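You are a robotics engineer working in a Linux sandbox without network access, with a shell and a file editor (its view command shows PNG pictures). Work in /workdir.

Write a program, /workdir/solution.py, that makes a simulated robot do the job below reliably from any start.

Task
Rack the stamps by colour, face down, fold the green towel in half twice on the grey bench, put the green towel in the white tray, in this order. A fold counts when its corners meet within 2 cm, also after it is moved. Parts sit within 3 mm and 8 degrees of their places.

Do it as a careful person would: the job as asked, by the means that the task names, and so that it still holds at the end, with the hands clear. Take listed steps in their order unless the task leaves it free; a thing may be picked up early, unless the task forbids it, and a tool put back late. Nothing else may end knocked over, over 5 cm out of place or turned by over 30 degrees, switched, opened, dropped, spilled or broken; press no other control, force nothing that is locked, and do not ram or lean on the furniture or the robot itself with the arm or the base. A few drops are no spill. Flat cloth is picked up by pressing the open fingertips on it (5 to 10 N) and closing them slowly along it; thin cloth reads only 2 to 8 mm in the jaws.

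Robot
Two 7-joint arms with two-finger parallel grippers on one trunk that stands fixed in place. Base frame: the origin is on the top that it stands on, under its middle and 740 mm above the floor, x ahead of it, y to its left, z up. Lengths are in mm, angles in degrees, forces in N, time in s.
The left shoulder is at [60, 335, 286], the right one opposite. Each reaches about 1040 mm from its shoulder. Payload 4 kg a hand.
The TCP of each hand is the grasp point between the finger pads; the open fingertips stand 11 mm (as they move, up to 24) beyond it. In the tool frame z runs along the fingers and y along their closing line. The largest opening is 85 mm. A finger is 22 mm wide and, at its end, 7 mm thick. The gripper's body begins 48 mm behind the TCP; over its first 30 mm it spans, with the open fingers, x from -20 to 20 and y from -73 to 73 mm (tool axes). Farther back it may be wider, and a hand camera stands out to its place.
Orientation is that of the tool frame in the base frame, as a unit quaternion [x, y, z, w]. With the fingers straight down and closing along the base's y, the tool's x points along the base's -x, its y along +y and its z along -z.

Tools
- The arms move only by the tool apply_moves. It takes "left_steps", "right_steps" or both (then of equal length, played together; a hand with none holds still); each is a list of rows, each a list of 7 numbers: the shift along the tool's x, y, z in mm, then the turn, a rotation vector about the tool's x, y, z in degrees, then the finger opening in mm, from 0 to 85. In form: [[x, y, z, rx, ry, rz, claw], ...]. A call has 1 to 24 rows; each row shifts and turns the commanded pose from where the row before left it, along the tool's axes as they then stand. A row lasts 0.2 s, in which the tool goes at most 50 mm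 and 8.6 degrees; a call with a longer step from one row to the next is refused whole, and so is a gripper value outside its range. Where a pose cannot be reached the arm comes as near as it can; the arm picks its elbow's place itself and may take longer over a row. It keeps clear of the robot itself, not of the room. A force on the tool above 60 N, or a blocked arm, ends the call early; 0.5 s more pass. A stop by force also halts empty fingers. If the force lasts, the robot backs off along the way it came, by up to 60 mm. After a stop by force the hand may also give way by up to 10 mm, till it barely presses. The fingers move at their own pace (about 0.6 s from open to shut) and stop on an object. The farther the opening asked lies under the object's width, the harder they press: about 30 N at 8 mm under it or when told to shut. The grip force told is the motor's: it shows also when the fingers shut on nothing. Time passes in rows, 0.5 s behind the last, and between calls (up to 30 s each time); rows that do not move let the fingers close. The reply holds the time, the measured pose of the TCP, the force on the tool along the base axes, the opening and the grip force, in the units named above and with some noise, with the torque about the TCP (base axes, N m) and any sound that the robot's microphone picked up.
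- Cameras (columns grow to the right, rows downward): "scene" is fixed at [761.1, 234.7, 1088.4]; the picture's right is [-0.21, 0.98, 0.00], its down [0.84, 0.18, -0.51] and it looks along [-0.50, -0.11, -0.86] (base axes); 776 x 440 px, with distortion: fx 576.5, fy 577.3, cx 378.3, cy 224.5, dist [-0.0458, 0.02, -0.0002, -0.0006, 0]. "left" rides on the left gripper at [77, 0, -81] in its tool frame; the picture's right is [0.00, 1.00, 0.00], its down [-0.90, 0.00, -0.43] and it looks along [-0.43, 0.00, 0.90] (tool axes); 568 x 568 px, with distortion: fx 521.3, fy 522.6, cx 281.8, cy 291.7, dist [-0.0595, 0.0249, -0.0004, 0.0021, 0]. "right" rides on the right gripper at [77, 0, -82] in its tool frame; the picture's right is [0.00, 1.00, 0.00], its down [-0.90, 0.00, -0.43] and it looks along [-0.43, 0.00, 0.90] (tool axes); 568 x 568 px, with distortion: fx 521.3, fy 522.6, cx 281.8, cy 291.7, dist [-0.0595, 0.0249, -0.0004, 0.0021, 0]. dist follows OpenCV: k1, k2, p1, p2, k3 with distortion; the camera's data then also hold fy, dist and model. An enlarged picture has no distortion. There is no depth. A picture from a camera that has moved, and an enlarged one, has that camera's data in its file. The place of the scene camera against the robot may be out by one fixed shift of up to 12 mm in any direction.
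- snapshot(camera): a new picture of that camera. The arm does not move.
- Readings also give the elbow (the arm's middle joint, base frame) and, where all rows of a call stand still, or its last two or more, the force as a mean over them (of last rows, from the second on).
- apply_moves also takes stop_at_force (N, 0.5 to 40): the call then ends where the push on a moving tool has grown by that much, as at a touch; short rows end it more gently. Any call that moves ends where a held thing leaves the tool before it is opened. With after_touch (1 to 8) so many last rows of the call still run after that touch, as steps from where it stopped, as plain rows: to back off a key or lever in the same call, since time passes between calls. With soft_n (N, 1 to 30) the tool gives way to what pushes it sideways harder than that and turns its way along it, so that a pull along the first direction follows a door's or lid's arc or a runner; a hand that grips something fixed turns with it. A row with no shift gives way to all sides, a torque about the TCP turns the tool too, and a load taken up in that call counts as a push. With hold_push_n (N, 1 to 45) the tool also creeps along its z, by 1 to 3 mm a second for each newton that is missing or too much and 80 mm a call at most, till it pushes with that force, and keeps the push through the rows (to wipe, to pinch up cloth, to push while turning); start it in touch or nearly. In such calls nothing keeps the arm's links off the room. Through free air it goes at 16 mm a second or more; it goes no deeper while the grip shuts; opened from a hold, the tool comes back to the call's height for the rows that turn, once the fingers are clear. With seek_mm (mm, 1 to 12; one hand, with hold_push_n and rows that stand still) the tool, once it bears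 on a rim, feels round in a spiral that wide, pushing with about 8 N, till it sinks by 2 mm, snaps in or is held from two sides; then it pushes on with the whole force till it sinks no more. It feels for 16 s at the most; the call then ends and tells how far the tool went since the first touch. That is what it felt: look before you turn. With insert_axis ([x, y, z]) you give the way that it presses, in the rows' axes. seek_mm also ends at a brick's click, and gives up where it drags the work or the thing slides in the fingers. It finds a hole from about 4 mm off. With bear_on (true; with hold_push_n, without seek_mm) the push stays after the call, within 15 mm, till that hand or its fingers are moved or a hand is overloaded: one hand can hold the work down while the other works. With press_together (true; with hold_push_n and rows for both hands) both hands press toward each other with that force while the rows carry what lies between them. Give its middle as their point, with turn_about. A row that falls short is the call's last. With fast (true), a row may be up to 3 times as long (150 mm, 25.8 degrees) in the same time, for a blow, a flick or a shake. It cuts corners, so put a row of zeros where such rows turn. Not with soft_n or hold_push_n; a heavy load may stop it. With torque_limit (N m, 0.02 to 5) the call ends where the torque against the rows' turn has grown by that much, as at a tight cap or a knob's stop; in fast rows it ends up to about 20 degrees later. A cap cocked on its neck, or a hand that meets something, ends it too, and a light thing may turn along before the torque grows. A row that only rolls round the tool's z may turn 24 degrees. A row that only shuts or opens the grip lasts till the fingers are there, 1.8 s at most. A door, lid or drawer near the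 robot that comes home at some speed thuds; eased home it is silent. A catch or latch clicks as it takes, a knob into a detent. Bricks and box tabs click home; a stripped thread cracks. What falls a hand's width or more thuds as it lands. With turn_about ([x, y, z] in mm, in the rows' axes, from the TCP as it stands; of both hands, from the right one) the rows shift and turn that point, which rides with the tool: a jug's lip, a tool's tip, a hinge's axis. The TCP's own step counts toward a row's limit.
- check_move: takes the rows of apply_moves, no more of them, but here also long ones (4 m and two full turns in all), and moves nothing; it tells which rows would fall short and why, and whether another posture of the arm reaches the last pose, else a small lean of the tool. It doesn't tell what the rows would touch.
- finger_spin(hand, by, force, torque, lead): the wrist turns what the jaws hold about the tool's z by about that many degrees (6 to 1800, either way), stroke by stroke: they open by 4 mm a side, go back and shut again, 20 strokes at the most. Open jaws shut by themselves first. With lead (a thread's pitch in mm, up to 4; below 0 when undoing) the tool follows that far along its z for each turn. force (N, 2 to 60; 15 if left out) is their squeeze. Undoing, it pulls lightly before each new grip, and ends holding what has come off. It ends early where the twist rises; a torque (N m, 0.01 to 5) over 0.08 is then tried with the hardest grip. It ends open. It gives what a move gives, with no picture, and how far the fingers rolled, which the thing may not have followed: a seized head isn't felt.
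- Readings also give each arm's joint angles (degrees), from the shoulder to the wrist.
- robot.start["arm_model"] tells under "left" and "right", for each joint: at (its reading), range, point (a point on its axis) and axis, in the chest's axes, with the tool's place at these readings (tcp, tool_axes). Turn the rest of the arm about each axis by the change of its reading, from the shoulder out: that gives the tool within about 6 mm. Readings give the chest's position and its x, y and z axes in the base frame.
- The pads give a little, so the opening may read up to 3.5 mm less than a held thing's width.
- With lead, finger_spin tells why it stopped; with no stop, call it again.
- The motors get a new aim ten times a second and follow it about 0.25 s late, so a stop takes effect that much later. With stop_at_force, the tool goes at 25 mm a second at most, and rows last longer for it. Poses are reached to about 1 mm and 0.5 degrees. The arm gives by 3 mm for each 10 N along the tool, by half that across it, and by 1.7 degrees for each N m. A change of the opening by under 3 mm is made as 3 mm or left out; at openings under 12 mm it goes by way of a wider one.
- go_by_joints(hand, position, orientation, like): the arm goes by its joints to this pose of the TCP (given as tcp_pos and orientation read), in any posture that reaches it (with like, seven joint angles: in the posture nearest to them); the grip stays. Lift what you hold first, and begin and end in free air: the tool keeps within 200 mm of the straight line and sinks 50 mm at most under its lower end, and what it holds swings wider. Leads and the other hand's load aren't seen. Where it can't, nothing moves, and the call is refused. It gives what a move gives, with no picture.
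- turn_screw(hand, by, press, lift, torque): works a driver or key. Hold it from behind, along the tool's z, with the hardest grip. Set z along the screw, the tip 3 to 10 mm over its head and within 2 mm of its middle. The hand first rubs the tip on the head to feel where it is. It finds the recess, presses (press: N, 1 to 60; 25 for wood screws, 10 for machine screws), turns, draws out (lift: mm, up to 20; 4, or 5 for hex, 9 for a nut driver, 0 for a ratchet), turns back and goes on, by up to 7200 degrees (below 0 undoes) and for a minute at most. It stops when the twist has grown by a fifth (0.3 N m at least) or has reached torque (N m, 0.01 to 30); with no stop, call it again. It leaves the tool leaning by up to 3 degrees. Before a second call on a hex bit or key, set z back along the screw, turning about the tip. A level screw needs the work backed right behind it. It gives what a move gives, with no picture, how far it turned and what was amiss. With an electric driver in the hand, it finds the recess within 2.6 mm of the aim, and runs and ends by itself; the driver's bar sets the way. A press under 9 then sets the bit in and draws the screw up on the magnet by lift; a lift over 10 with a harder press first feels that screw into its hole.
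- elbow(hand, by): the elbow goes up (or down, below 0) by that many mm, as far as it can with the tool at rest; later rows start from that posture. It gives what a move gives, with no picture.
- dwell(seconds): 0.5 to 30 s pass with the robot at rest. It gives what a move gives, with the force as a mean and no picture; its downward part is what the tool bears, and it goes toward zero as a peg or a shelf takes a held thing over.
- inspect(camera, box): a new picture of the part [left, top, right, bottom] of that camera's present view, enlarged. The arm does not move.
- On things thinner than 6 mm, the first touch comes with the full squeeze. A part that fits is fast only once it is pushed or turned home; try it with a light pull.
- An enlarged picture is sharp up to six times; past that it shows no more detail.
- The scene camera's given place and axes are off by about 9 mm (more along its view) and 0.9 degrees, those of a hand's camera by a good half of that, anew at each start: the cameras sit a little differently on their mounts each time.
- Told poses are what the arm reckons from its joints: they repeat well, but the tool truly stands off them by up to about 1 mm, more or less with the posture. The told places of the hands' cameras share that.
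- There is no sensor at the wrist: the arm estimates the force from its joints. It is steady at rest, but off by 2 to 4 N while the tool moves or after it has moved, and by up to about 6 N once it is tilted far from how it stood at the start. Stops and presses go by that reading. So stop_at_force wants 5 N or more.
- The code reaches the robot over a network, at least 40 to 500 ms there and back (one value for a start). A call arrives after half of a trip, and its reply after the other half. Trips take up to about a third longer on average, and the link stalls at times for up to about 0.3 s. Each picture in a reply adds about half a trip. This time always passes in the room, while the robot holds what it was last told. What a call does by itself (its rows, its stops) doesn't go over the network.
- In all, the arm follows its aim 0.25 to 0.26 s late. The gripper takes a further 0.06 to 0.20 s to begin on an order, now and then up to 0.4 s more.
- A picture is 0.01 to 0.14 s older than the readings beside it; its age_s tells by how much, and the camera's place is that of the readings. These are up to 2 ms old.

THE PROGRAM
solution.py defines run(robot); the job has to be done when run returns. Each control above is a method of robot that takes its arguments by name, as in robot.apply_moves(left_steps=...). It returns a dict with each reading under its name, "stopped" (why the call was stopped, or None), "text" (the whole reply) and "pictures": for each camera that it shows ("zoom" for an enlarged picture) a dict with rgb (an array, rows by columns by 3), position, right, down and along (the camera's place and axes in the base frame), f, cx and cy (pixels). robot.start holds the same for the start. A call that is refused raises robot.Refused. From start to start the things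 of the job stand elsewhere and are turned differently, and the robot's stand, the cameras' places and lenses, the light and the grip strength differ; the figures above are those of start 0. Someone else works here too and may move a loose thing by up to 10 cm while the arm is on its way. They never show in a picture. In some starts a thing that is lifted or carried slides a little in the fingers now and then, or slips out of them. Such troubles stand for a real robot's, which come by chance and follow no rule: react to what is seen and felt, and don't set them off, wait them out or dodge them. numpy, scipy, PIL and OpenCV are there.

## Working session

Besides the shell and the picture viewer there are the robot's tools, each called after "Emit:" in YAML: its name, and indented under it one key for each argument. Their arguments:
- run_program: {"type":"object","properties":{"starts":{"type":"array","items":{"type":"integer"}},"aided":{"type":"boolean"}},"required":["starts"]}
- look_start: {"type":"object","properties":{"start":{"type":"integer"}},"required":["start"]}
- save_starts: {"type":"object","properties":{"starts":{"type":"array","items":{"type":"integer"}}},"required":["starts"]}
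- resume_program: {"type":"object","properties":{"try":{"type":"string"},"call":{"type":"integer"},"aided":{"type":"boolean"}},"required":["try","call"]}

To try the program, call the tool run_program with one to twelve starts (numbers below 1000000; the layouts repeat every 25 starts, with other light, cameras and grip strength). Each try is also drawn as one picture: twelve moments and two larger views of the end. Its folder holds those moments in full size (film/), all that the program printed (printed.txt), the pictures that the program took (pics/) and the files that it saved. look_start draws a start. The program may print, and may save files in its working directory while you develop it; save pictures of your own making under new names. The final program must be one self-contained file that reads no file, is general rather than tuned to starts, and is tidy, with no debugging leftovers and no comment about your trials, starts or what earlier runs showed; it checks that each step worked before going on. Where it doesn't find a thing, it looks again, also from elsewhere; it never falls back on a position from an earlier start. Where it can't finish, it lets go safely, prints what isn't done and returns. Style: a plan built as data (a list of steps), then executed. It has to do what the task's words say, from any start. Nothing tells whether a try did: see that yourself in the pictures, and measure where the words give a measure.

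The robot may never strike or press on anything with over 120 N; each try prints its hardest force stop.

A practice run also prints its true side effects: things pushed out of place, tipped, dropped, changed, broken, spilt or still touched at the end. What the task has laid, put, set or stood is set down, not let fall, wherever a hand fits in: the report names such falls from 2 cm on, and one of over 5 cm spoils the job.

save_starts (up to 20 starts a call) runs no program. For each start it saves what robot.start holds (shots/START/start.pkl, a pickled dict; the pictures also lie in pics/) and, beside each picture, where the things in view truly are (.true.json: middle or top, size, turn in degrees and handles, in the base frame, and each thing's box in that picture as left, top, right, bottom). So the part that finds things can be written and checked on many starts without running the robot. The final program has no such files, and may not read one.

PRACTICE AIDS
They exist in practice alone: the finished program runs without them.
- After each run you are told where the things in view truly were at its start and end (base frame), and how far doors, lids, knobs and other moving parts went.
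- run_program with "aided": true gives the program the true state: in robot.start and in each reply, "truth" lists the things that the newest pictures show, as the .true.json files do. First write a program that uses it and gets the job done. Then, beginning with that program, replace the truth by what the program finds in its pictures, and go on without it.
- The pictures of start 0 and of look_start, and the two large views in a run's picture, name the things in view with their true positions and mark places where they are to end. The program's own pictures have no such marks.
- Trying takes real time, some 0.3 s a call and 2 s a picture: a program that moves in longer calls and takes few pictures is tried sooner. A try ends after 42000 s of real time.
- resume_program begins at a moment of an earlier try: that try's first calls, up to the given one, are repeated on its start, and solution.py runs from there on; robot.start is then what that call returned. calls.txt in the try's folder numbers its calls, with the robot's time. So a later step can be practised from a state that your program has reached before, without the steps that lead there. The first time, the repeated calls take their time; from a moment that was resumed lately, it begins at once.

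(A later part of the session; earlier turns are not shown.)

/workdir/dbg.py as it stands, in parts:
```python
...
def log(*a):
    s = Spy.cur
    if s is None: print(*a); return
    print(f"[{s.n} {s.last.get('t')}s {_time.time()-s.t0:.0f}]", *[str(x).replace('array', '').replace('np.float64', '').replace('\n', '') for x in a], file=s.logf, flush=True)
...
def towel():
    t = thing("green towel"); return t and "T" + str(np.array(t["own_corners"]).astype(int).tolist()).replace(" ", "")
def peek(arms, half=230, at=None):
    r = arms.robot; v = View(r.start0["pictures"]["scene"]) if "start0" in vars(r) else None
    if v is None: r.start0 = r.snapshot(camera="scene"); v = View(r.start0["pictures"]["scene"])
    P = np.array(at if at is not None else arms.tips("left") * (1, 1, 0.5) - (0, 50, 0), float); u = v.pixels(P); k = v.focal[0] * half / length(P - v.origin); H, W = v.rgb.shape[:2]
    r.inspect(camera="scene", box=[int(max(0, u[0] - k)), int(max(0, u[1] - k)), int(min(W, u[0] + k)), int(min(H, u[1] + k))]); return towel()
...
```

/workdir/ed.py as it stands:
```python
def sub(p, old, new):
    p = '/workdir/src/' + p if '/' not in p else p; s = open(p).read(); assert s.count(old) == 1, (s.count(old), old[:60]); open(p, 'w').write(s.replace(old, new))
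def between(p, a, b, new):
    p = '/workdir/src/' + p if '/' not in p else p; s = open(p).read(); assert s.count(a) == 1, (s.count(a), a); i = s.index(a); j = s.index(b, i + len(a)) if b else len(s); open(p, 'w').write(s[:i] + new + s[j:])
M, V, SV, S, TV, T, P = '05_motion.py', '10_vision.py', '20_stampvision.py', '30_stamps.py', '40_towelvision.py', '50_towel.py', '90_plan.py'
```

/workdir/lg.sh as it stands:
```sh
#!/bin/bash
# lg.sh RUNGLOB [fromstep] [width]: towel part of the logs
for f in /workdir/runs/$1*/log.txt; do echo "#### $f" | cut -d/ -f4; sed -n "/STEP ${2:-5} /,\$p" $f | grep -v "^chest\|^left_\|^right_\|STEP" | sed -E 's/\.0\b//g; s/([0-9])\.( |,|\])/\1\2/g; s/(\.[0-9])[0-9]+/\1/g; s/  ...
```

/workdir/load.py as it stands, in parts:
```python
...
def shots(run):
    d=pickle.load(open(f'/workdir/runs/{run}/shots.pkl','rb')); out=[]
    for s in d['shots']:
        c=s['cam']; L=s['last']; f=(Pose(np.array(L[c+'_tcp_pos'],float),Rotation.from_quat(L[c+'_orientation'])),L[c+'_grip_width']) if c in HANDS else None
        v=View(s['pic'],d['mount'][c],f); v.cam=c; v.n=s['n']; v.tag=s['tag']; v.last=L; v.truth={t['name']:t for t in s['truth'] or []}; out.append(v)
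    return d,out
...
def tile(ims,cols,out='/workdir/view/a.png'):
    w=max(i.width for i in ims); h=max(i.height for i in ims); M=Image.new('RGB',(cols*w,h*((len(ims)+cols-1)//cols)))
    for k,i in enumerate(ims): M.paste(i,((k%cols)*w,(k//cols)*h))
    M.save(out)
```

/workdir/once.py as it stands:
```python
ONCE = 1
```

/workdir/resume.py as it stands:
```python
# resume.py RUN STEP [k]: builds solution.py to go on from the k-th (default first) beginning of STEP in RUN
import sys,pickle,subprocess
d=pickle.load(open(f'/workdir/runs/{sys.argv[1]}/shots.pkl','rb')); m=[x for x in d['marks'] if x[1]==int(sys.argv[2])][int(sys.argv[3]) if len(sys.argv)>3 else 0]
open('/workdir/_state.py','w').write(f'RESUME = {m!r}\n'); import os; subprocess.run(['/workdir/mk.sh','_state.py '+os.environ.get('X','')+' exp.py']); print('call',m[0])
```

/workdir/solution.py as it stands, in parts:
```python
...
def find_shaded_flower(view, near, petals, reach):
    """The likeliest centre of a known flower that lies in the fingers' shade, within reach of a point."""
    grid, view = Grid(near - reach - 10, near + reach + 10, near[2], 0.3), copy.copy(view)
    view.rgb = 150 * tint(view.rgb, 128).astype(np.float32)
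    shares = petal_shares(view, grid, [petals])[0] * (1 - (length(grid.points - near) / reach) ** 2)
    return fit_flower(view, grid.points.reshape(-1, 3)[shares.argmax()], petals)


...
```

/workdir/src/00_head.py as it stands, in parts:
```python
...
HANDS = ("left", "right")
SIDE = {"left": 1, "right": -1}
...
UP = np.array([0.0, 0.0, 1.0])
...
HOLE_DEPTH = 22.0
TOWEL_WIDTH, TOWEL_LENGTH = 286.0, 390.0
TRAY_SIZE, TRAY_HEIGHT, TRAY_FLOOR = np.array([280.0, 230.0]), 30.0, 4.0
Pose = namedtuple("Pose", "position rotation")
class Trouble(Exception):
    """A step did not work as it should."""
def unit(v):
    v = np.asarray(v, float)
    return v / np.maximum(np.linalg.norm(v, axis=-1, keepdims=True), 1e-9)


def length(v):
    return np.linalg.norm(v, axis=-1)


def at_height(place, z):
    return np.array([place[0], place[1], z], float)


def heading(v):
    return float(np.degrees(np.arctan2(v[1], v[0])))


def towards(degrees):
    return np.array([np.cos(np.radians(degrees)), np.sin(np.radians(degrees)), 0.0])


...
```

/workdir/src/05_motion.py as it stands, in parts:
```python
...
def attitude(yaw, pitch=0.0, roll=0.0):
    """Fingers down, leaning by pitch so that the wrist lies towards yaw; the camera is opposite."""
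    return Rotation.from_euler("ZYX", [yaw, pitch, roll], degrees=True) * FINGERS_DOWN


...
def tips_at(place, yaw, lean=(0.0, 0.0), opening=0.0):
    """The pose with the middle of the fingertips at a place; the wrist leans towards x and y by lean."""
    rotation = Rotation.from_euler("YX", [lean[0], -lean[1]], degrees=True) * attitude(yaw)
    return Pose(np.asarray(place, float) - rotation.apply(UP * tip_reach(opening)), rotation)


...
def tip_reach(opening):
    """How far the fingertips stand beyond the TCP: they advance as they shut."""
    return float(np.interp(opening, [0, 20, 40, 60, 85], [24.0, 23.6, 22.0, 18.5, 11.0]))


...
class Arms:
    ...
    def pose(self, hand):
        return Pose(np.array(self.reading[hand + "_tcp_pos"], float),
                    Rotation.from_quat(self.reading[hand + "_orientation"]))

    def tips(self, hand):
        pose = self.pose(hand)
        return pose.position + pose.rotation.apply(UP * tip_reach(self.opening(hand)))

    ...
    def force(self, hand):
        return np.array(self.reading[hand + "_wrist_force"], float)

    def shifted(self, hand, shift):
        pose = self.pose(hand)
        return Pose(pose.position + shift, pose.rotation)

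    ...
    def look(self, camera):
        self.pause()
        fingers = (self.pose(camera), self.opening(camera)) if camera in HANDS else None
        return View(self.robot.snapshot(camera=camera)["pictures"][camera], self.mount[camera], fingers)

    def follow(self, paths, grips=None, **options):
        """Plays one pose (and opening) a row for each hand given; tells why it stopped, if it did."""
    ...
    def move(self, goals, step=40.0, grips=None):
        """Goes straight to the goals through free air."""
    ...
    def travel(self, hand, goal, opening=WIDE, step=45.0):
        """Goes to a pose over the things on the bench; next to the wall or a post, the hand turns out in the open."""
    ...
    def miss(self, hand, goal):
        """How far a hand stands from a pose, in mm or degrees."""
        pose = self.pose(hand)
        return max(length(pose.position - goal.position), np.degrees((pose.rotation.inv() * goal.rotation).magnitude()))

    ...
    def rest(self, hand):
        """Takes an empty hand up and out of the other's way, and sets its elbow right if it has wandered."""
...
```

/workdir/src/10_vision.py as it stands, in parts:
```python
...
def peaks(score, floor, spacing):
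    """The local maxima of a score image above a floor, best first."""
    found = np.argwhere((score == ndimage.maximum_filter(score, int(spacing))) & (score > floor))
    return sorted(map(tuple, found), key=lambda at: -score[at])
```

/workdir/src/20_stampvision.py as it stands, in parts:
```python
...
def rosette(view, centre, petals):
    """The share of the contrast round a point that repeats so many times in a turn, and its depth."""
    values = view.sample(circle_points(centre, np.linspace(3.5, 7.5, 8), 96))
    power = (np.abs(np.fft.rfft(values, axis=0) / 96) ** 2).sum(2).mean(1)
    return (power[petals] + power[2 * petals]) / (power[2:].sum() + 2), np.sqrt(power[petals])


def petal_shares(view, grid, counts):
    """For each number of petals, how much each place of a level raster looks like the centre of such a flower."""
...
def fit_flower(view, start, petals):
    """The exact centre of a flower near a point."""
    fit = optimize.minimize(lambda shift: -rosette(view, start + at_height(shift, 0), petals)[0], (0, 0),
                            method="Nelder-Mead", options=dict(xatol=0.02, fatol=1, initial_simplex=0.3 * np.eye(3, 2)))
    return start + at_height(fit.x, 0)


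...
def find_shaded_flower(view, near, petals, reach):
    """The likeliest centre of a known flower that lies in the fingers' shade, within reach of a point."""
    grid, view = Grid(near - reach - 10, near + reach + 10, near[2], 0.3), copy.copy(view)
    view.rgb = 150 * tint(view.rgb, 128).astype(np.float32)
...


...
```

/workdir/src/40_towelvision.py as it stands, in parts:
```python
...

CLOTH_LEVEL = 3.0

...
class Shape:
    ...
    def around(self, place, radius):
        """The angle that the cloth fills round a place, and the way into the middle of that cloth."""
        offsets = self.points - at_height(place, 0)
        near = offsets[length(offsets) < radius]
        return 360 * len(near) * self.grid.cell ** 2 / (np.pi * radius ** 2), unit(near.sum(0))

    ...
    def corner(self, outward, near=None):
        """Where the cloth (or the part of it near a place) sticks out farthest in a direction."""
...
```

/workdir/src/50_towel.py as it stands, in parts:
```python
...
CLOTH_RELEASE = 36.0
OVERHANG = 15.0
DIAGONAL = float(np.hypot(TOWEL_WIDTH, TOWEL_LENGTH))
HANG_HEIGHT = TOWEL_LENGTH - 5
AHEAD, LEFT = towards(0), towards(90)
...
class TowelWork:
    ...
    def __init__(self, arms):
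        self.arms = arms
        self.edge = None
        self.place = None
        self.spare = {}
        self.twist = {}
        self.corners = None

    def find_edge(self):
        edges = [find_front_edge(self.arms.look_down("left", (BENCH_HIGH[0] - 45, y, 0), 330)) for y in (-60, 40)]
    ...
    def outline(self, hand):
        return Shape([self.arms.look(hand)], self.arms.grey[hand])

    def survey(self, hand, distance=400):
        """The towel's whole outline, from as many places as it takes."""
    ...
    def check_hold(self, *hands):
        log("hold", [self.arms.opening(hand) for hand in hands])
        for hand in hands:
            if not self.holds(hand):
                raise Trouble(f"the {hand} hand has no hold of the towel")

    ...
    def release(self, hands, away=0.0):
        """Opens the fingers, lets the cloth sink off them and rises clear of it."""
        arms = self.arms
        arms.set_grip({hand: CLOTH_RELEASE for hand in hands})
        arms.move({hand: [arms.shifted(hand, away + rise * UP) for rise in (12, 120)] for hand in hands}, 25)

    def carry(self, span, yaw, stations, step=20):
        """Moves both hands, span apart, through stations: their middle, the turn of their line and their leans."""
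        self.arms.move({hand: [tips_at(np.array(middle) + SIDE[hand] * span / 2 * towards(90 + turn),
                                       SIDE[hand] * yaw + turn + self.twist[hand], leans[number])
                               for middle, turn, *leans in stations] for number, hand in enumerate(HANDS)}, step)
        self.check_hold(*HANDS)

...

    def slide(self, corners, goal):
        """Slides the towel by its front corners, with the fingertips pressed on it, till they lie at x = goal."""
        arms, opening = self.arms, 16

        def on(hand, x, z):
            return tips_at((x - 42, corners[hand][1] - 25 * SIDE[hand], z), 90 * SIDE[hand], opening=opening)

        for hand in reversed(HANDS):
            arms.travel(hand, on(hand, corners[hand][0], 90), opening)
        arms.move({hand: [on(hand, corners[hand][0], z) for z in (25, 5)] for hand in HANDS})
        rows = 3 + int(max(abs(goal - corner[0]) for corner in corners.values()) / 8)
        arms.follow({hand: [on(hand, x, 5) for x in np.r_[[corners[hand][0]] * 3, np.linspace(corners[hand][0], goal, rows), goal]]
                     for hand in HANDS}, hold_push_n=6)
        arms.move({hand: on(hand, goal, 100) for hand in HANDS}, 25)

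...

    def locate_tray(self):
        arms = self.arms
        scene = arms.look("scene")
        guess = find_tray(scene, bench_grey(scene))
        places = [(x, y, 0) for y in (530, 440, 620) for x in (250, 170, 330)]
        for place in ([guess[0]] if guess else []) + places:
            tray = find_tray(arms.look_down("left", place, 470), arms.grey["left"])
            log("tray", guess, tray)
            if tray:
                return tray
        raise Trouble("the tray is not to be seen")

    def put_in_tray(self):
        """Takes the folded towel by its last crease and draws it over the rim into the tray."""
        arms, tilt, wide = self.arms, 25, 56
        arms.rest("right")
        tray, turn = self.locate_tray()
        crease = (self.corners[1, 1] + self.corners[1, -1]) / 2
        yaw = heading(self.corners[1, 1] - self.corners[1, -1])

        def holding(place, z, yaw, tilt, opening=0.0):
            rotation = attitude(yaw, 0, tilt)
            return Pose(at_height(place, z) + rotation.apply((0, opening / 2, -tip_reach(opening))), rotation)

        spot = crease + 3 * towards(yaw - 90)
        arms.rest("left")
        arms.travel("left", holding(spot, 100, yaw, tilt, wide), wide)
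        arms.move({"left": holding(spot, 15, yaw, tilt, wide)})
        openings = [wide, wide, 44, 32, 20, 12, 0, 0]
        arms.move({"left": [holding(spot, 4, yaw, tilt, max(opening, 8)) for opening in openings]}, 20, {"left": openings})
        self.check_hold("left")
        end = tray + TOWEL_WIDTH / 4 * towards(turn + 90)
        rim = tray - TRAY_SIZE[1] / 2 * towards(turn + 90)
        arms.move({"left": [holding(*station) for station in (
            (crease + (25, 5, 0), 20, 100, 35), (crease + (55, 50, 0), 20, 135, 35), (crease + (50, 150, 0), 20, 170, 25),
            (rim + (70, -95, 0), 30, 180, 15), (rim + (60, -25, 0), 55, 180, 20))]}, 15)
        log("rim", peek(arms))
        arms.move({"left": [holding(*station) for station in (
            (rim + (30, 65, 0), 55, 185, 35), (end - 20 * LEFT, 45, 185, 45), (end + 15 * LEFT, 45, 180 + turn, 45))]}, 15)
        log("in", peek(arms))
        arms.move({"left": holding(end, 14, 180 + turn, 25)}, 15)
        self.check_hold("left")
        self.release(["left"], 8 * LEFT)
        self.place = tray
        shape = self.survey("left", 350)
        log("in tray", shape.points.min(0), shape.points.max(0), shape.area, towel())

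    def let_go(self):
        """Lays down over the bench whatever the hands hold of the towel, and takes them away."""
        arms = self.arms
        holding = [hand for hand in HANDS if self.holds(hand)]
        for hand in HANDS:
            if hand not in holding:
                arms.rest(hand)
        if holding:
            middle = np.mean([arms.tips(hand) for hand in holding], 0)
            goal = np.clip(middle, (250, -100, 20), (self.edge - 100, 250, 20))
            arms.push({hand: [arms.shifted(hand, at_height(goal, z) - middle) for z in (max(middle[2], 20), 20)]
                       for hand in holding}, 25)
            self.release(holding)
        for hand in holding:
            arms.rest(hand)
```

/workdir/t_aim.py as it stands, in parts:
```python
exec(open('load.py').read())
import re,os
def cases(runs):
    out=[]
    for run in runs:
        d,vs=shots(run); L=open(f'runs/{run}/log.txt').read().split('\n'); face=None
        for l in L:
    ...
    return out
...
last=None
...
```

Emit:
resume_program:
  try: "029_start118"
  call: 305
  aided: true

```text
start 118: the program ran to its end; ended at 700 s after 57 calls; force stops 0; side effects: none; picture: runs/032_start118/film.png
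truly, at the start (base frame, mm): red clay stamp middle [265.0, -38.0, 25.0], turned -86.0 degrees; orange clay stamp middle [240.0, -220.0, 25.0], turned 74.0 degrees; yellow clay stamp middle [371.0, -77.0, 25.0], turned -107.0 degrees; green clay stamp middle [179.0, -42.0, 25.0], turned -139.0 degrees; blue clay stamp middle [220.0, -168.0, 25.0], turned -106.0 degrees; purple clay stamp middle [335.0, -133.0, 25.0], turned 101.0 degrees; pink clay stamp middle [292.0, -298.0, 25.0], turned 121.0 degrees; white clay stamp middle [196.0, -345.0, 25.0], turned -14.0 degrees; black clay stamp middle [274.0, -137.0, 25.0], turned -11.0 degrees; green towel middle [160.0, 160.0, 19.0], its own corners [[250.0, 249.0, 1.0], [161.0, 201.0, 1.0], [11.0, 178.0, 1.0], [166.0, 1.0, 1.0]], 30% lying open; towel tray top [250.0, 510.0, 4.0], turned 90.0 degrees
truly, at the end (base frame, mm): red clay stamp middle [97.0, -214.0, 33.0], turned -41.0 degrees; orange clay stamp middle [96.0, -171.0, 33.0], turned 89.0 degrees; yellow clay stamp middle [97.0, -126.0, 33.0], turned -107.0 degrees; green clay stamp middle [140.0, -213.0, 33.0], turned -35.0 degrees; blue clay stamp middle [141.0, -170.0, 33.0], turned -106.0 degrees; purple clay stamp middle [140.0, -126.0, 33.0], turned 101.0 degrees; pink clay stamp middle [184.0, -214.0, 33.0], turned 120.0 degrees; white clay stamp middle [184.0, -170.0, 33.0], turned -74.0 degrees; black clay stamp middle [185.0, -126.0, 33.0], turned -11.0 degrees; green towel middle [314.0, 39.0, 2.0], its own corners [[176.0, 143.0, 1.0], [467.0, 124.0, -10.0], [459.0, 133.0, 0.0], [165.0, 134.0, 1.0]], 51% lying open; grey bench top [100.0, 150.0, 0.0], turned 90.0 degrees; towel tray top [250.0, 510.0, 4.0], turned 90.0 degrees; white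 tray middle [250.0, 510.0, 15.0], turned 90.0 degrees
fold the towel in half: the towel's corners do not meet
```

```bash
cd /workdir && ./lg.sh 032 6 260
```

```text
032_start118
307 hold [2.5, 1.9]
310 taut 431.6 [-1.2 -2 0.1] [-1.2 1.4 1.3] T[[262,-209,290],[289,-32,106],[272,254,302],[280,92,73]]
312 hold [2.5, 1.9]
317 triangle [(([441, 146]), 103, 353), (([421, 9]), 107, 238)] T[[240,-165,21],[422,10,1],[206,294,21],[442,145,1]]
318 elbow left [-0.2, 18.4, -20.4]
321 pinch left [420 10 0] 168.5 180 0 0 T[[240,-165,21],[422,10,1],[206,294,21],[442,145,1]]
327 hold [1.9, 1.9]
329 hold [1.9, 1.9]
335 hem {'left': ([383.3, 251.3, 0 ]), 'right': ([413.0, -43.4, 0 ])} 296.2 [84.9, 96.1] T[[288,-79,18],[284,188,2],[383,249,8],[413,-44,1]]
344 slid {'left': ([465.9, 243.7 , 0 ]), 'right': ([461.8, -46.8, 0 ])} T[[333,-71,18],[363,194,2],[467,245,-1],[462,-49,-1]]
344 [ease] right 7 12 [478 -34 102] [24 78 0 24 -22 123 62]
345 [ease] right 6 8 [468 -34 18] [25 83 0 28 -20 114 65]
346 face [([-3.1, -1.2, 7.4]), ([-0.4, 1.4, 1 ])]
346 hold [1.9, 1.6]
348 hold [1.9, 1.6]
350 hold [1.9, 1.6]
354 ends {'left': ([458.2, 122.3, 0 ]), 'right': ([173.7, 137.3, 0 ])} 284.9 T[[174,139,1],[466,126,-9],[462,21,148],[170,19,142]]
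354 [ease] left 10 11 [448 102 32] [27 40 0 108 -9 30 164]
355 hold [1.9, 1.6]
356 [ease] left 0 6 [450 116 47] [25 38 0 108 -9 32 166]
361 fold [[459 132] [465 -63] [164 134] [159 -52]] [294.2 306.7 ] [195.4 186.3] 1.0 T[[176,143,1],[467,124,-10],[459,133,0],[165,134,1]]
361 TROUBLE fold the towel in half the towel's corners do not meet
362 NOT DONE fold the towel in half
```

```bash
cd /workdir
python3 - <<'E'
exec(open('ed.py').read())
sub(SV, '''    shares = petal_shares(view, grid, [petals])[0] * (1 - (length(grid.points - near) / reach) ** 2)
    return fit_flower(view, grid.points.reshape(-1, 3)[shares.argmax()], petals)
''', '''    shares = petal_shares(view, grid, [petals])[0] * (length(grid.points - near) < reach)
    centres = [fit_flower(view, grid.points[at], petals) for at in peaks(shares, 0, 10)[:5]]
    return max(centres, key=lambda centre: np.prod(rosette(view, centre, petals)) * (1.5 * reach - length(centre - near)),
               default=near)
''')
E
python3 t_aim.py 029_start117 029_start118 029_start120 029_start121 | tr -s ' ' | grep -o "[a-z]* \[[^]]*\] X\|[a-z]* \[ *-\?[2-9][^]]*\]"; python3 - <<'E'
exec(open('load.py').read())
d,vs=shots('032_start118'); vs=[v for v in vs if v.tag>=8]; print([(v.n,v.cam) for v in vs]); print(vs[0].truth['green towel'])
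tile([Image.fromarray(v.rgb.astype('uint8')).resize((480,480)) for v in vs],3)
import glob
S=set()
for f in glob.glob('shots/*/pics/*scene.true.json'):
    j=json.load(open(f)); j=j if isinstance(j,list) else j.get('things',j)
    for t in j:
        if t['name']=='green towel': S.add(str({k:t[k] for k in t if 'size' in k or 'flat' in k}))
print(list(S)[:6],len(S))
E
```

```text
red [-0.7 1.2] X
[(335, 'right'), (342, 'left'), (344, 'right'), (352, 'left'), (354, 'right'), (361, 'right')]
{'name': 'green towel', 'centre': [270.0, 79.0, 6.0], 'corners': [[187.0, 225.0, 1.0], [202.0, -71.0, 2.0], [413.0, -44.0, 1.0], [383.0, 249.0, 8.0]], 'top_z': 40.0, 'own_corners': [[288.0, -79.0, 18.0], [284.0, 188.0, 2.0], [383.0, 249.0, 8.0], [413.0, -44.0, 1.0]], 'lies_open': 0.58}
['{}'] 1
```

View /workdir/view/a.png

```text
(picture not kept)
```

```bash
cd /workdir
cp -r src src_old3; python3 - <<'E'
exec(open('ed.py').read())
sub(T, "        self.corners = None\n", "        self.corners = None\n        self.size = np.array([TOWEL_WIDTH, TOWEL_LENGTH])\n")
between(T, '    def slide(self', '    def locate_tray', '''    def slide(self, corners, goal, yaw, lean):
        """Slides the towel by its front corners, with the fingertips pressed on it, till they lie at x = goal."""
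        arms, opening = self.arms, 16

        def on(hand, x, z):
            return tips_at((x - 42, corners[hand][1] - 25 * SIDE[hand], z), yaw * SIDE[hand], (0, lean * SIDE[hand]), opening)

        for hand in reversed(HANDS):
            if arms.miss(hand, on(hand, corners[hand][0], 90)) > 30:
                above = on(hand, corners[hand][0], 110)
                arms.travel(hand, Pose(above.position + 50 * SIDE[hand] * LEFT, above.rotation), opening)
        arms.move({hand: [on(hand, corners[hand][0], z) for z in (40, 8)] for hand in HANDS})
        rows = 3 + int(max(abs(goal - corner[0]) for corner in corners.values()) / 8)
        arms.follow({hand: [on(hand, x, 8) for x in np.r_[[corners[hand][0]] * 4, np.linspace(corners[hand][0], goal, rows), goal]]
                     for hand in HANDS}, hold_push_n=6)
        arms.move({hand: on(hand, goal, 100) for hand in HANDS}, 25)

    def take_front(self, corners, yaw, lean):
        """Slides the towel's front side just over the bench's edge, and takes both its corners by their faces."""
        arms, tilt, wide = self.arms, 50, 48
        across = np.array([-np.cos(np.radians(tilt)), 0, np.sin(np.radians(tilt))])
        for _ in range(3):
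            self.slide(corners, self.edge + OVERHANG, yaw, lean)
            corners = {hand: self.outline(hand).corner(AHEAD + SIDE[hand] * LEFT, (self.edge, corners[hand][1]))
                       for hand in HANDS}
            self.spare = {hand: corners[hand][0] - self.edge for hand in HANDS}
            log("slid", corners, towel())
            if max(abs(spare - OVERHANG) for spare in self.spare.values()) < 6:
                break
        else:
            raise Trouble("the towel did not slide to the bench's edge")

        def lower_tip_at(hand, out, z, opening):
            place = (self.edge + out + 11 * np.sin(np.radians(lean)), corners[hand][1] - CORNER_INSET * SIDE[hand], z)
            return tips_at(place + across * opening / 2, yaw * SIDE[hand], (tilt - max(z - 3, 0) / 4, lean * SIDE[hand]), opening)

        for step, stations in ((35, [(28, 60, wide), (28, -8, wide), (0, -24, wide)]),
                               (20, [(0, -15, wide), (4, -7, wide), (0, -4, wide), (0, 0, wide),
                                     (0, 2, 30), (0, 3, 12), (0, 3, 0), (0, 3, 0)])):
            arms.move({hand: [lower_tip_at(hand, *station) for station in stations] for hand in HANDS}, step,
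                      {hand: [station[2] for station in stations] for hand in HANDS})
        self.twist = dict.fromkeys(HANDS, 0)
        log("face", [arms.force(hand) for hand in HANDS])
        self.check_hold(*HANDS)

    def take_hem(self):
        """Finds the short side that lies flat, and takes it."""
        for _ in range(3):
            self.arms.rest("left")
            shape = self.survey("right", 430)
            corners = {hand: shape.corner(AHEAD + SIDE[hand] * LEFT) for hand in HANDS}
            hem = corners["left"] - corners["right"]
            angles = [shape.around(corner, 60)[0] for corner in corners.values()]
            log("hem", corners, length(hem), angles, towel())
            if max(corner[0] for corner in corners.values()) < self.edge + 5:
                break
            self.slide(corners, self.edge - 45, 90, 0)
        if abs(length(hem) - TOWEL_WIDTH) > 20 or abs(heading(hem) - 90) > 15 or np.abs(np.subtract(angles, 90)).max() > 14:
            raise Trouble("the towel does not lie flat")
        self.size = np.array([1, TOWEL_LENGTH / TOWEL_WIDTH]) * length(hem)
        self.take_front(corners, 90, 0)

    def find_ends(self, turn):
        """The corners that lie on the bench ahead of the hands, whose line is turned so far from the bench's edge."""
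        ahead, aside = towards(180 + turn), towards(90 + turn)
        ends = {hand: self.outline(hand).corner(ahead + SIDE[hand] * aside, self.arms.tips(hand) + 90 * ahead)
                for hand in HANDS}
        log("ends", ends, length(ends["left"] - ends["right"]), towel())
        return ends

    def lay_onto(self, ends, span, yaw, stations, landing):
        """Lays the held corners on the lying ones. Stations tell how far short of them and how high, and the leans."""
        ahead = np.cross(UP, unit(ends["left"] - ends["right"]))
        aims = {hand: ends[hand] - ahead * (self.spare[hand] + landing) for hand in HANDS}
        middle, turn = (aims["left"] + aims["right"]) / 2, heading(aims["left"] - aims["right"]) - 90
        self.carry(span, yaw, [(middle - short * ahead + z * UP, turn, *leans) for short, z, *leans in stations], 15)
        self.release(HANDS, 13 * ahead)
        self.place = middle - 60 * ahead

    def check_fold(self, size):
        """Finds the folded towel's corners. Its layers meet if it is a full rectangle of the right size."""
        self.arms.rest("left")
        shape = self.survey("right", 150 + size[0])
        self.corners = {(ahead, left): shape.corner((ahead, left, 0)) for ahead in (1, -1) for left in (1, -1)}
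        sides = np.array([[length(self.corners[1, side] - self.corners[-1, side]),
                           length(self.corners[side, 1] - self.corners[side, -1])] for side in (1, -1)])
        log("fold", np.array(list(self.corners.values()))[:, :2].round(), sides.T, size, round(100 * shape.area / sides.mean(0).prod()), towel())
        if np.abs(sides - size).max() > 18 or shape.area < 0.93 * sides.mean(0).prod():
            raise Trouble("the towel's corners do not meet")
        self.size = sides.mean(0)

    def fold_once(self):
        """Lays the hanging towel down along the bench's edge and brings the held side back onto the other."""
        span = self.span() + 3
        x, y = self.edge - 3 - self.size[0] / 2, self.arms.tips("left")[1] - span / 2
        self.carry(span, 90, [((self.edge - 20, y, 80), 0, (30, 0), (30, 0)),
                              ((350, y, 240), 0, (20, 0), (20, 0)),
                              ((340, 70, HANG_HEIGHT), 0, (20, -5), (15, 0)),
                              ((x + 15, 100, HANG_HEIGHT), -30, (12, 0), (10, 0)),
                              ((x + 10, 135, HANG_HEIGHT), -60, (6, 0), (3, -5))], 30)
        for _ in range(3):
            self.carry(span, 90, [((x, 170, HANG_HEIGHT), -90, (5, 0), (0, -20)),
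                                  ((x, -30, 290), -90, (0, 0), (0, 10)),
                                  ((x, -95, 175), -90, (0, 0), (0, 15)),
                                  ((x, 20, 125), -90, (0, 0), (0, 0))])
            ends = self.find_ends(-90)
            hem = ends["left"] - ends["right"]
            if abs(length(hem) - self.size[0]) < 10 and abs(heading(hem)) < 7:
                break
        else:
            raise Trouble("the towel does not lie down straight")
        self.lay_onto(ends, span, 90, [(90, 125, (0, 0), (0, 0)), (25, 60, (0, 0), (0, 5)), (0, 8, (0, 0), (0, 5))], 9)
        self.check_fold(self.size / (1, 2))

    def fold_twice(self):
        """Takes both layers at the front end and lays it on the other end."""
        arms = self.arms
        self.take_front({hand: self.corners[1, SIDE[hand]] for hand in HANDS}, -90, 8)
        span, start = self.span() + 2, at_height((arms.tips("left") + arms.tips("right")) / 2, 0)
        self.carry(span, -90, [(start + (-back, 0, z), 0, (tilt, lean), (tilt, -8))
                               for back, z, tilt, lean in ((20, 45, 35, 8), (70, 100, 15, 8), (128, 120, 0, 8), (184, 100, -5, 3))], 15)
        self.lay_onto(self.find_ends(0), span, -90,
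                      [(70, 100, (-5, 3), (-5, -9)), (25, 55, (-5, -1), (-5, -10)), (0, 12, (0, -3), (0, -10))], 6)
        arms.move({hand: arms.shifted(hand, (130, 100 * SIDE[hand], 0)) for hand in HANDS})
        self.check_fold(self.size / (2, 1))

''')
sub(T, "OVERHANG = 15.0", "OVERHANG, CORNER_INSET = 15.0, 15.0")
sub('00_head.py', "286.0, 390.0", "290.0, 385.0")
sub(TV, "CLOTH_LEVEL = 3.0", "CLOTH_LEVEL = 2.0")
sub(T, "HANG_HEIGHT = TOWEL_LENGTH - 5", "HANG_HEIGHT = TOWEL_LENGTH")
E
X=once.py python3 resume.py 032_start118 8; tail -3 runs/032_start118/calls.txt; grep "STEP 8" runs/032_start118/log.txt; tail -1 runs/032_start118/log.txt
```

```text
call 331
360 695.7 s dwell
361 696.0 s snapshot
362 700.0 s apply_moves
[331 627.1s 289] STEP 8 take the towel's flat side
[362 700.0s 464] NOT DONE fold the towel in half
```

Emit:
resume_program:
  try: "032_start118"
  call: 331
  aided: true

```text
start 118: the program ran to its end; ended at 808 s after 84 calls; force stops 0; side effects: none; picture: runs/033_start118/film.png
truly, at the start (base frame, mm): red clay stamp middle [265.0, -38.0, 25.0], turned -86.0 degrees; orange clay stamp middle [240.0, -220.0, 25.0], turned 74.0 degrees; yellow clay stamp middle [371.0, -77.0, 25.0], turned -107.0 degrees; green clay stamp middle [179.0, -42.0, 25.0], turned -139.0 degrees; blue clay stamp middle [220.0, -168.0, 25.0], turned -106.0 degrees; purple clay stamp middle [335.0, -133.0, 25.0], turned 101.0 degrees; pink clay stamp middle [292.0, -298.0, 25.0], turned 121.0 degrees; white clay stamp middle [196.0, -345.0, 25.0], turned -14.0 degrees; black clay stamp middle [274.0, -137.0, 25.0], turned -11.0 degrees; green towel middle [160.0, 160.0, 19.0], its own corners [[250.0, 249.0, 1.0], [161.0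, 201.0, 1.0], [11.0, 178.0, 1.0], [166.0, 1.0, 1.0]], 30% lying open; towel tray top [250.0, 510.0, 4.0], turned 90.0 degrees
truly, at the end (base frame, mm): black clay stamp middle [185.0, -126.0, 33.0], turned -11.0 degrees; green towel middle [248.0, 532.0, 9.0], its own corners [[157.0, 452.0, 5.0], [158.0, 481.0, 20.0], [155.0, 454.0, 13.0], [164.0, 452.0, 6.0]], 26% lying open; grey bench top [100.0, 150.0, 0.0], turned 90.0 degrees; towel tray top [250.0, 515.0, 4.0], turned 90.0 degrees; white tray middle [250.0, 515.0, 15.0], turned 90.0 degrees
```

```bash
cd /workdir; ./lg.sh 033 8 260
```

```text
033_start118
336 hem {'left': ([383.0, 251.6, 0 ]), 'right': ([413.8, -43.6, 0 ])} 296.9 [86.8, 95.3] T[[288,-79,18],[284,188,2],[383,249,8],[413,-44,1]]
345 slid {'left': ([466.3, 244.3, 0 ]), 'right': ([460.4, -48.2 , 0 ])} T[[331,-71,18],[362,194,2],[466,244,4],[461,-49,1]]
345 [ease] right 8 10 [478 -33 24] [24 86 0 22 -21 118 64]
346 [ease] right 6 8 [468 -33 18] [25 83 0 28 -21 114 65]
347 face [([-1.8, -1.7, 0.2]), ([-0.5, -1.6, 1.3])]
347 hold [1.6, 1.9]
349 hold [1.6, 1.6]
351 hold [1.6, 1.6]
355 ends {'left': ([445.8, 139.8, 0 ]), 'right': ([151.7, 142.3, 0 ])} 294.1 T[[152,143,1],[447,139,1],[445,19,145],[150,20,136]]
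356 hold [1.6, 1.6]
365 fold [[446 139] [447 -56] [153 145] [147 -51]] [[293.3 300.1] [195.7 195.6 ]] [296.9 197.1] 102 T[[153,145,1],[447,137,1],[445,139,2],[149,136,2]]
374 slid {'left': ([461.8, 139.8, 0 ]), 'right': ([462.3, -55.3, 0 ])} T[[167,143,1],[464,137,-2],[462,139,0],[165,134,2]]
376 face [([-2 , -1.5, 3.3]), ([-1.9, -0.7, 2.8])]
376 hold [2.5, 2.5]
377 hold [2.5, 2.5]
381 ends {'left': ([171.7, 144.3, 0 ]), 'right': ([165.8 , -50.4, 0 ])} 194.8 T[[172,143,1],[267,135,118],[266,137,116],[170,134,2]]
381 [ease] left 8 10 [195 129 47] [59 26 0 142 10 14 -157]
381 [ease] right 8 10 [190 -41 46] [62 28 0 139 -48 5 -106]
382 hold [2.5, 2.5]
383 [ease] left 0 6 [176 129 48] [62 26 0 143 7 14 -158]
383 [ease] right 0 6 [172 -41 47] [65 28 0 141 -58 5 -99]
386 elbow left [59.9, 9.9, 39.7]
390 fold [[317 145] [317 -60] [169 145] [165 -57]] [[148.6 152.3] [204.8 202.6]] [148.3 195.6] 101 T[[170,143,1],[174,139,17],[171,143,8],[168,135,2]]
396 tray (([260, 501, 0]), 0) (([250, 511, 0]), 0)
400 hold [7.8]
404 rim T[[215,250,1],[222,274,15],[216,251,8],[224,248,2]]
406 in T[[159,462,5],[163,492,21],[158,463,12],[166,462,7]]
407 hold [2.8]
415 in tray [150 452 0] [355 615 0] 30902 T[[157,452,5],[158,481,20],[155,454,13],[164,452,6]]
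```

```bash
cd /workdir
python3 - <<'E'
exec(open('load.py').read())
d,vs=shots('033_start118'); vs=[v for v in vs if v.n>=378]; print([(v.n,v.cam) for v in vs])
vs=[v for v in vs if v.rgb.shape[:2]!=(440,776) and v.n!=396]
tile([Image.fromarray(v.rgb.astype('uint8')).resize((480,480)) for v in vs],3)
E
```

```text
[(379, 'left'), (381, 'right'), (390, 'right'), (393, 'scene'), (396, 'left'), (403, 'scene'), (404, 'scene'), (406, 'scene'), (412, 'left'), (415, 'left')]
```

View /workdir/view/a.png

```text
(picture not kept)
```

```bash
cd /workdir && python3 - <<'E'
exec(open('ed.py').read())
between(T, '    def put_in_tray', '    def let_go', '''    def put_in_tray(self):
        """Takes the folded towel by its last crease and draws it over the rim into the tray."""
        arms, tilt, wide, depth = self.arms, 10, 36, 24
        arms.rest("right")
        tray, turn = self.locate_tray()
        crease = (self.corners[1, 1] + self.corners[1, -1]) / 2
        yaw = heading(self.corners[1, 1] - self.corners[1, -1])

        def holding(place, z, yaw, tilt, opening=0.0):
            """The pose with the tip of the finger that lies on top of the towel at a place."""
            rotation = attitude(yaw, 0, tilt)
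            return Pose(at_height(place, z) - rotation.apply((0, opening / 2, tip_reach(opening))), rotation)

        spot = crease + depth * towards(yaw + 90)
        arms.rest("left")
        arms.travel("left", holding(spot, 100, yaw, tilt, wide), wide)
        arms.move({"left": [holding(spot, z, yaw, tilt, wide) for z in (30, 7)]}, 20)
        arms.look("left"); log("touch", arms.force("left"), towel())  #dev
        openings = [*range(wide - 4, 8, -4), 0, 0]
        arms.move({"left": [holding(spot, 1 + max(opening, 12) * np.sin(np.radians(tilt)), yaw, tilt, max(opening, 10))
                            for opening in openings]}, 20, {"left": openings})
        arms.look("left"); log("pinched", arms.force("left"), towel())  #dev
        self.check_hold("left")
        end = tray + (self.size[0] / 2 - depth + 5) * towards(turn + 90)
        rim = tray - TRAY_SIZE[1] / 2 * towards(turn + 90)
        arms.move({"left": [holding(*station) for station in (
            (spot + (25, 5, 0), 20, 100, 35), (spot + (55, 50, 0), 20, 135, 35), (spot + (60, 150, 0), 20, 170, 25),
            (rim + (70, -115, 0), 30, 180, 15), (rim + (60, -45, 0), 55, 180, 20))]}, 15)
        log("rim", peek(arms))
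        arms.move({"left": [holding(*station) for station in (
            (rim + (30, 55, 0), 55, 185, 35), (end - 20 * LEFT, 45, 185, 45), (end + 5 * LEFT, 35, 180 + turn, 35))]}, 15)
        log("in", peek(arms))
        arms.move({"left": holding(end, 14, 180 + turn, 15)}, 15)
        self.check_hold("left")
        self.release(["left"], 8 * LEFT)
        self.place = tray
        shape = self.survey("left", 350)
        log("in tray", shape.points.min(0), shape.points.max(0), shape.area, towel())

''')
E
cat > pics.py <<'E'
# pics.py RUN n0 n1 [cols] [size]: tile of the pictures taken between two calls
exec(open('/workdir/load.py').read())
a=sys.argv; d,vs=shots(a[1]); vs=[v for v in vs if int(a[2])<=v.n<=int(a[3]) and v.rgb.shape[:2]!=(440,776)]; print([(v.n,v.cam) for v in vs]); s=int(a[5]) if len(a)>5 else 400
tile([Image.fromarray(v.rgb.astype('uint8')).resize((s,s)) for v in vs],int(a[4]) if len(a)>4 else 3)
E
X=once.py python3 resume.py 033_start118 11
```

```text
call 390
```

Emit:
resume_program:
  try: "033_start118"
  call: 390
  aided: true

```text
start 118: the program ran to its end; ended at 792 s after 18 calls; force stops 0; side effects: none; picture: runs/034_start118/film.png
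truly, at the start (base frame, mm): red clay stamp middle [265.0, -38.0, 25.0], turned -86.0 degrees; orange clay stamp middle [240.0, -220.0, 25.0], turned 74.0 degrees; yellow clay stamp middle [371.0, -77.0, 25.0], turned -107.0 degrees; green clay stamp middle [179.0, -42.0, 25.0], turned -139.0 degrees; blue clay stamp middle [220.0, -168.0, 25.0], turned -106.0 degrees; purple clay stamp middle [335.0, -133.0, 25.0], turned 101.0 degrees; pink clay stamp middle [292.0, -298.0, 25.0], turned 121.0 degrees; white clay stamp middle [196.0, -345.0, 25.0], turned -14.0 degrees; black clay stamp middle [274.0, -137.0, 25.0], turned -11.0 degrees; green towel middle [160.0, 160.0, 19.0], its own corners [[250.0, 249.0, 1.0], [161.0, 201.0, 1.0], [11.0, 178.0, 1.0], [166.0, 1.0, 1.0]], 30% lying open; towel tray top [250.0, 510.0, 4.0], turned 90.0 degrees
truly, at the end (base frame, mm): black clay stamp middle [185.0, -126.0, 33.0], turned -11.0 degrees; green towel middle [239.0, 46.0, 4.0], its own corners [[168.0, 144.0, 1.0], [182.0, 142.0, 12.0], [169.0, 144.0, 8.0], [166.0, 136.0, 2.0]], 27% lying open; grey bench top [100.0, 150.0, 0.0], turned 90.0 degrees; towel tray top [250.0, 510.0, 4.0], turned 90.0 degrees; white tray middle [250.0, 510.0, 15.0], turned 90.0 degrees
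put the towel in the tray: stopped in row 4 (left hand): the held thing left the tool; the commanded pose is now the measured one
```

```bash
cd /workdir; ./lg.sh 034 11 260; python3 pics.py 034_start118 399 500
```

```text
034_start118
397 tray (([258, 502, 0]), 0) (([251, 511, 0]), 0)
402 touch [-0.2 -1.2 1.4] T[[170,143,1],[174,139,17],[171,143,8],[168,135,2]]
405 pinched [-0.2 -0.6 6 ] T[[168,144,1],[183,141,14],[169,144,7],[166,136,2]]
405 hold [1.2]
406 [stop] stopped in row 4 (left hand): the held thing left the tool; the commanded pose is now the measured one
406 TROUBLE put the towel in the tray stopped in row 4 (left hand): the held thing left the tool; the commanded pose is now the measured one
408 NOT DONE put the towel in the tray
[(402, 'left'), (405, 'left')]
```

View /workdir/view/a.png

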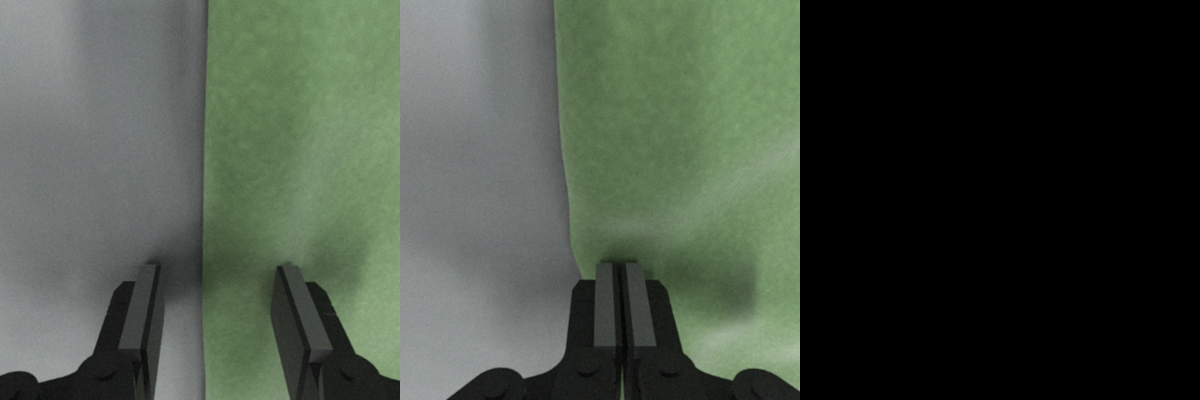

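```bash
cd /workdir && python3 - <<'E'
exec(open('ed.py').read())
sub(T, "self.arms, 10, 36, 24", "self.arms, 3, 40, 26")
between(T, "        openings = [*range(wide - 4", '''        arms.look("left"); log("pinched"''', '''        openings = [wide] * 4 + [*range(wide - 4, 8, -4), 0, 0]
        arms.follow({"left": [Pose(at_height(holding(spot, 7, yaw, tilt, max(opening, 6)).position, arms.pose("left").position[2]), attitude(yaw, 0, tilt))
                            for opening in openings]}, {"left": openings}, hold_push_n=9)
''')
E
X=once.py python3 resume.py 033_start118 11
```

```text
call 390
```

Emit:
resume_program:
  try: "033_start118"
  call: 390
  aided: true

```text
start 118: the program ran to its end; ended at 795 s after 18 calls; force stops 0; side effects: none; picture: runs/035_start118/film.png
truly, at the start (base frame, mm): red clay stamp middle [265.0, -38.0, 25.0], turned -86.0 degrees; orange clay stamp middle [240.0, -220.0, 25.0], turned 74.0 degrees; yellow clay stamp middle [371.0, -77.0, 25.0], turned -107.0 degrees; green clay stamp middle [179.0, -42.0, 25.0], turned -139.0 degrees; blue clay stamp middle [220.0, -168.0, 25.0], turned -106.0 degrees; purple clay stamp middle [335.0, -133.0, 25.0], turned 101.0 degrees; pink clay stamp middle [292.0, -298.0, 25.0], turned 121.0 degrees; white clay stamp middle [196.0, -345.0, 25.0], turned -14.0 degrees; black clay stamp middle [274.0, -137.0, 25.0], turned -11.0 degrees; green towel middle [160.0, 160.0, 19.0], its own corners [[250.0, 249.0, 1.0], [161.0, 201.0, 1.0], [11.0, 178.0, 1.0], [166.0, 1.0, 1.0]], 30% lying open; towel tray top [250.0, 510.0, 4.0], turned 90.0 degrees
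truly, at the end (base frame, mm): black clay stamp middle [185.0, -126.0, 33.0], turned -11.0 degrees; green towel middle [240.0, 47.0, 4.0], its own corners [[167.0, 144.0, 1.0], [178.0, 141.0, 16.0], [169.0, 143.0, 8.0], [166.0, 135.0, 2.0]], 26% lying open; grey bench top [100.0, 150.0, 0.0], turned 90.0 degrees; towel tray top [250.0, 510.0, 4.0], turned 90.0 degrees; white tray middle [250.0, 510.0, 15.0], turned 90.0 degrees
put the towel in the tray: stopped in row 6 (left hand): the held thing left the tool; the commanded pose is now the measured one
```

```bash
cd /workdir; ./lg.sh 035 11 260; python3 pics.py 035_start118 403 500
```

```text
035_start118
397 tray (([260.4, 499.2, 0 ]), 0.9) (([251, 512, 0]), 0)
402 touch [1.4 -0.2 0.9] T[[170,143,1],[174,139,17],[171,143,8],[168,135,2]]
405 pinched [3.8 -0.7 9.9] T[[170,144,1],[181,141,17],[172,143,8],[168,136,2]]
405 hold [5.9]
406 [stop] stopped in row 6 (left hand): the held thing left the tool; the commanded pose is now the measured one
406 TROUBLE put the towel in the tray stopped in row 6 (left hand): the held thing left the tool; the commanded pose is now the measured one
408 NOT DONE put the towel in the tray
[(405, 'left')]
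```

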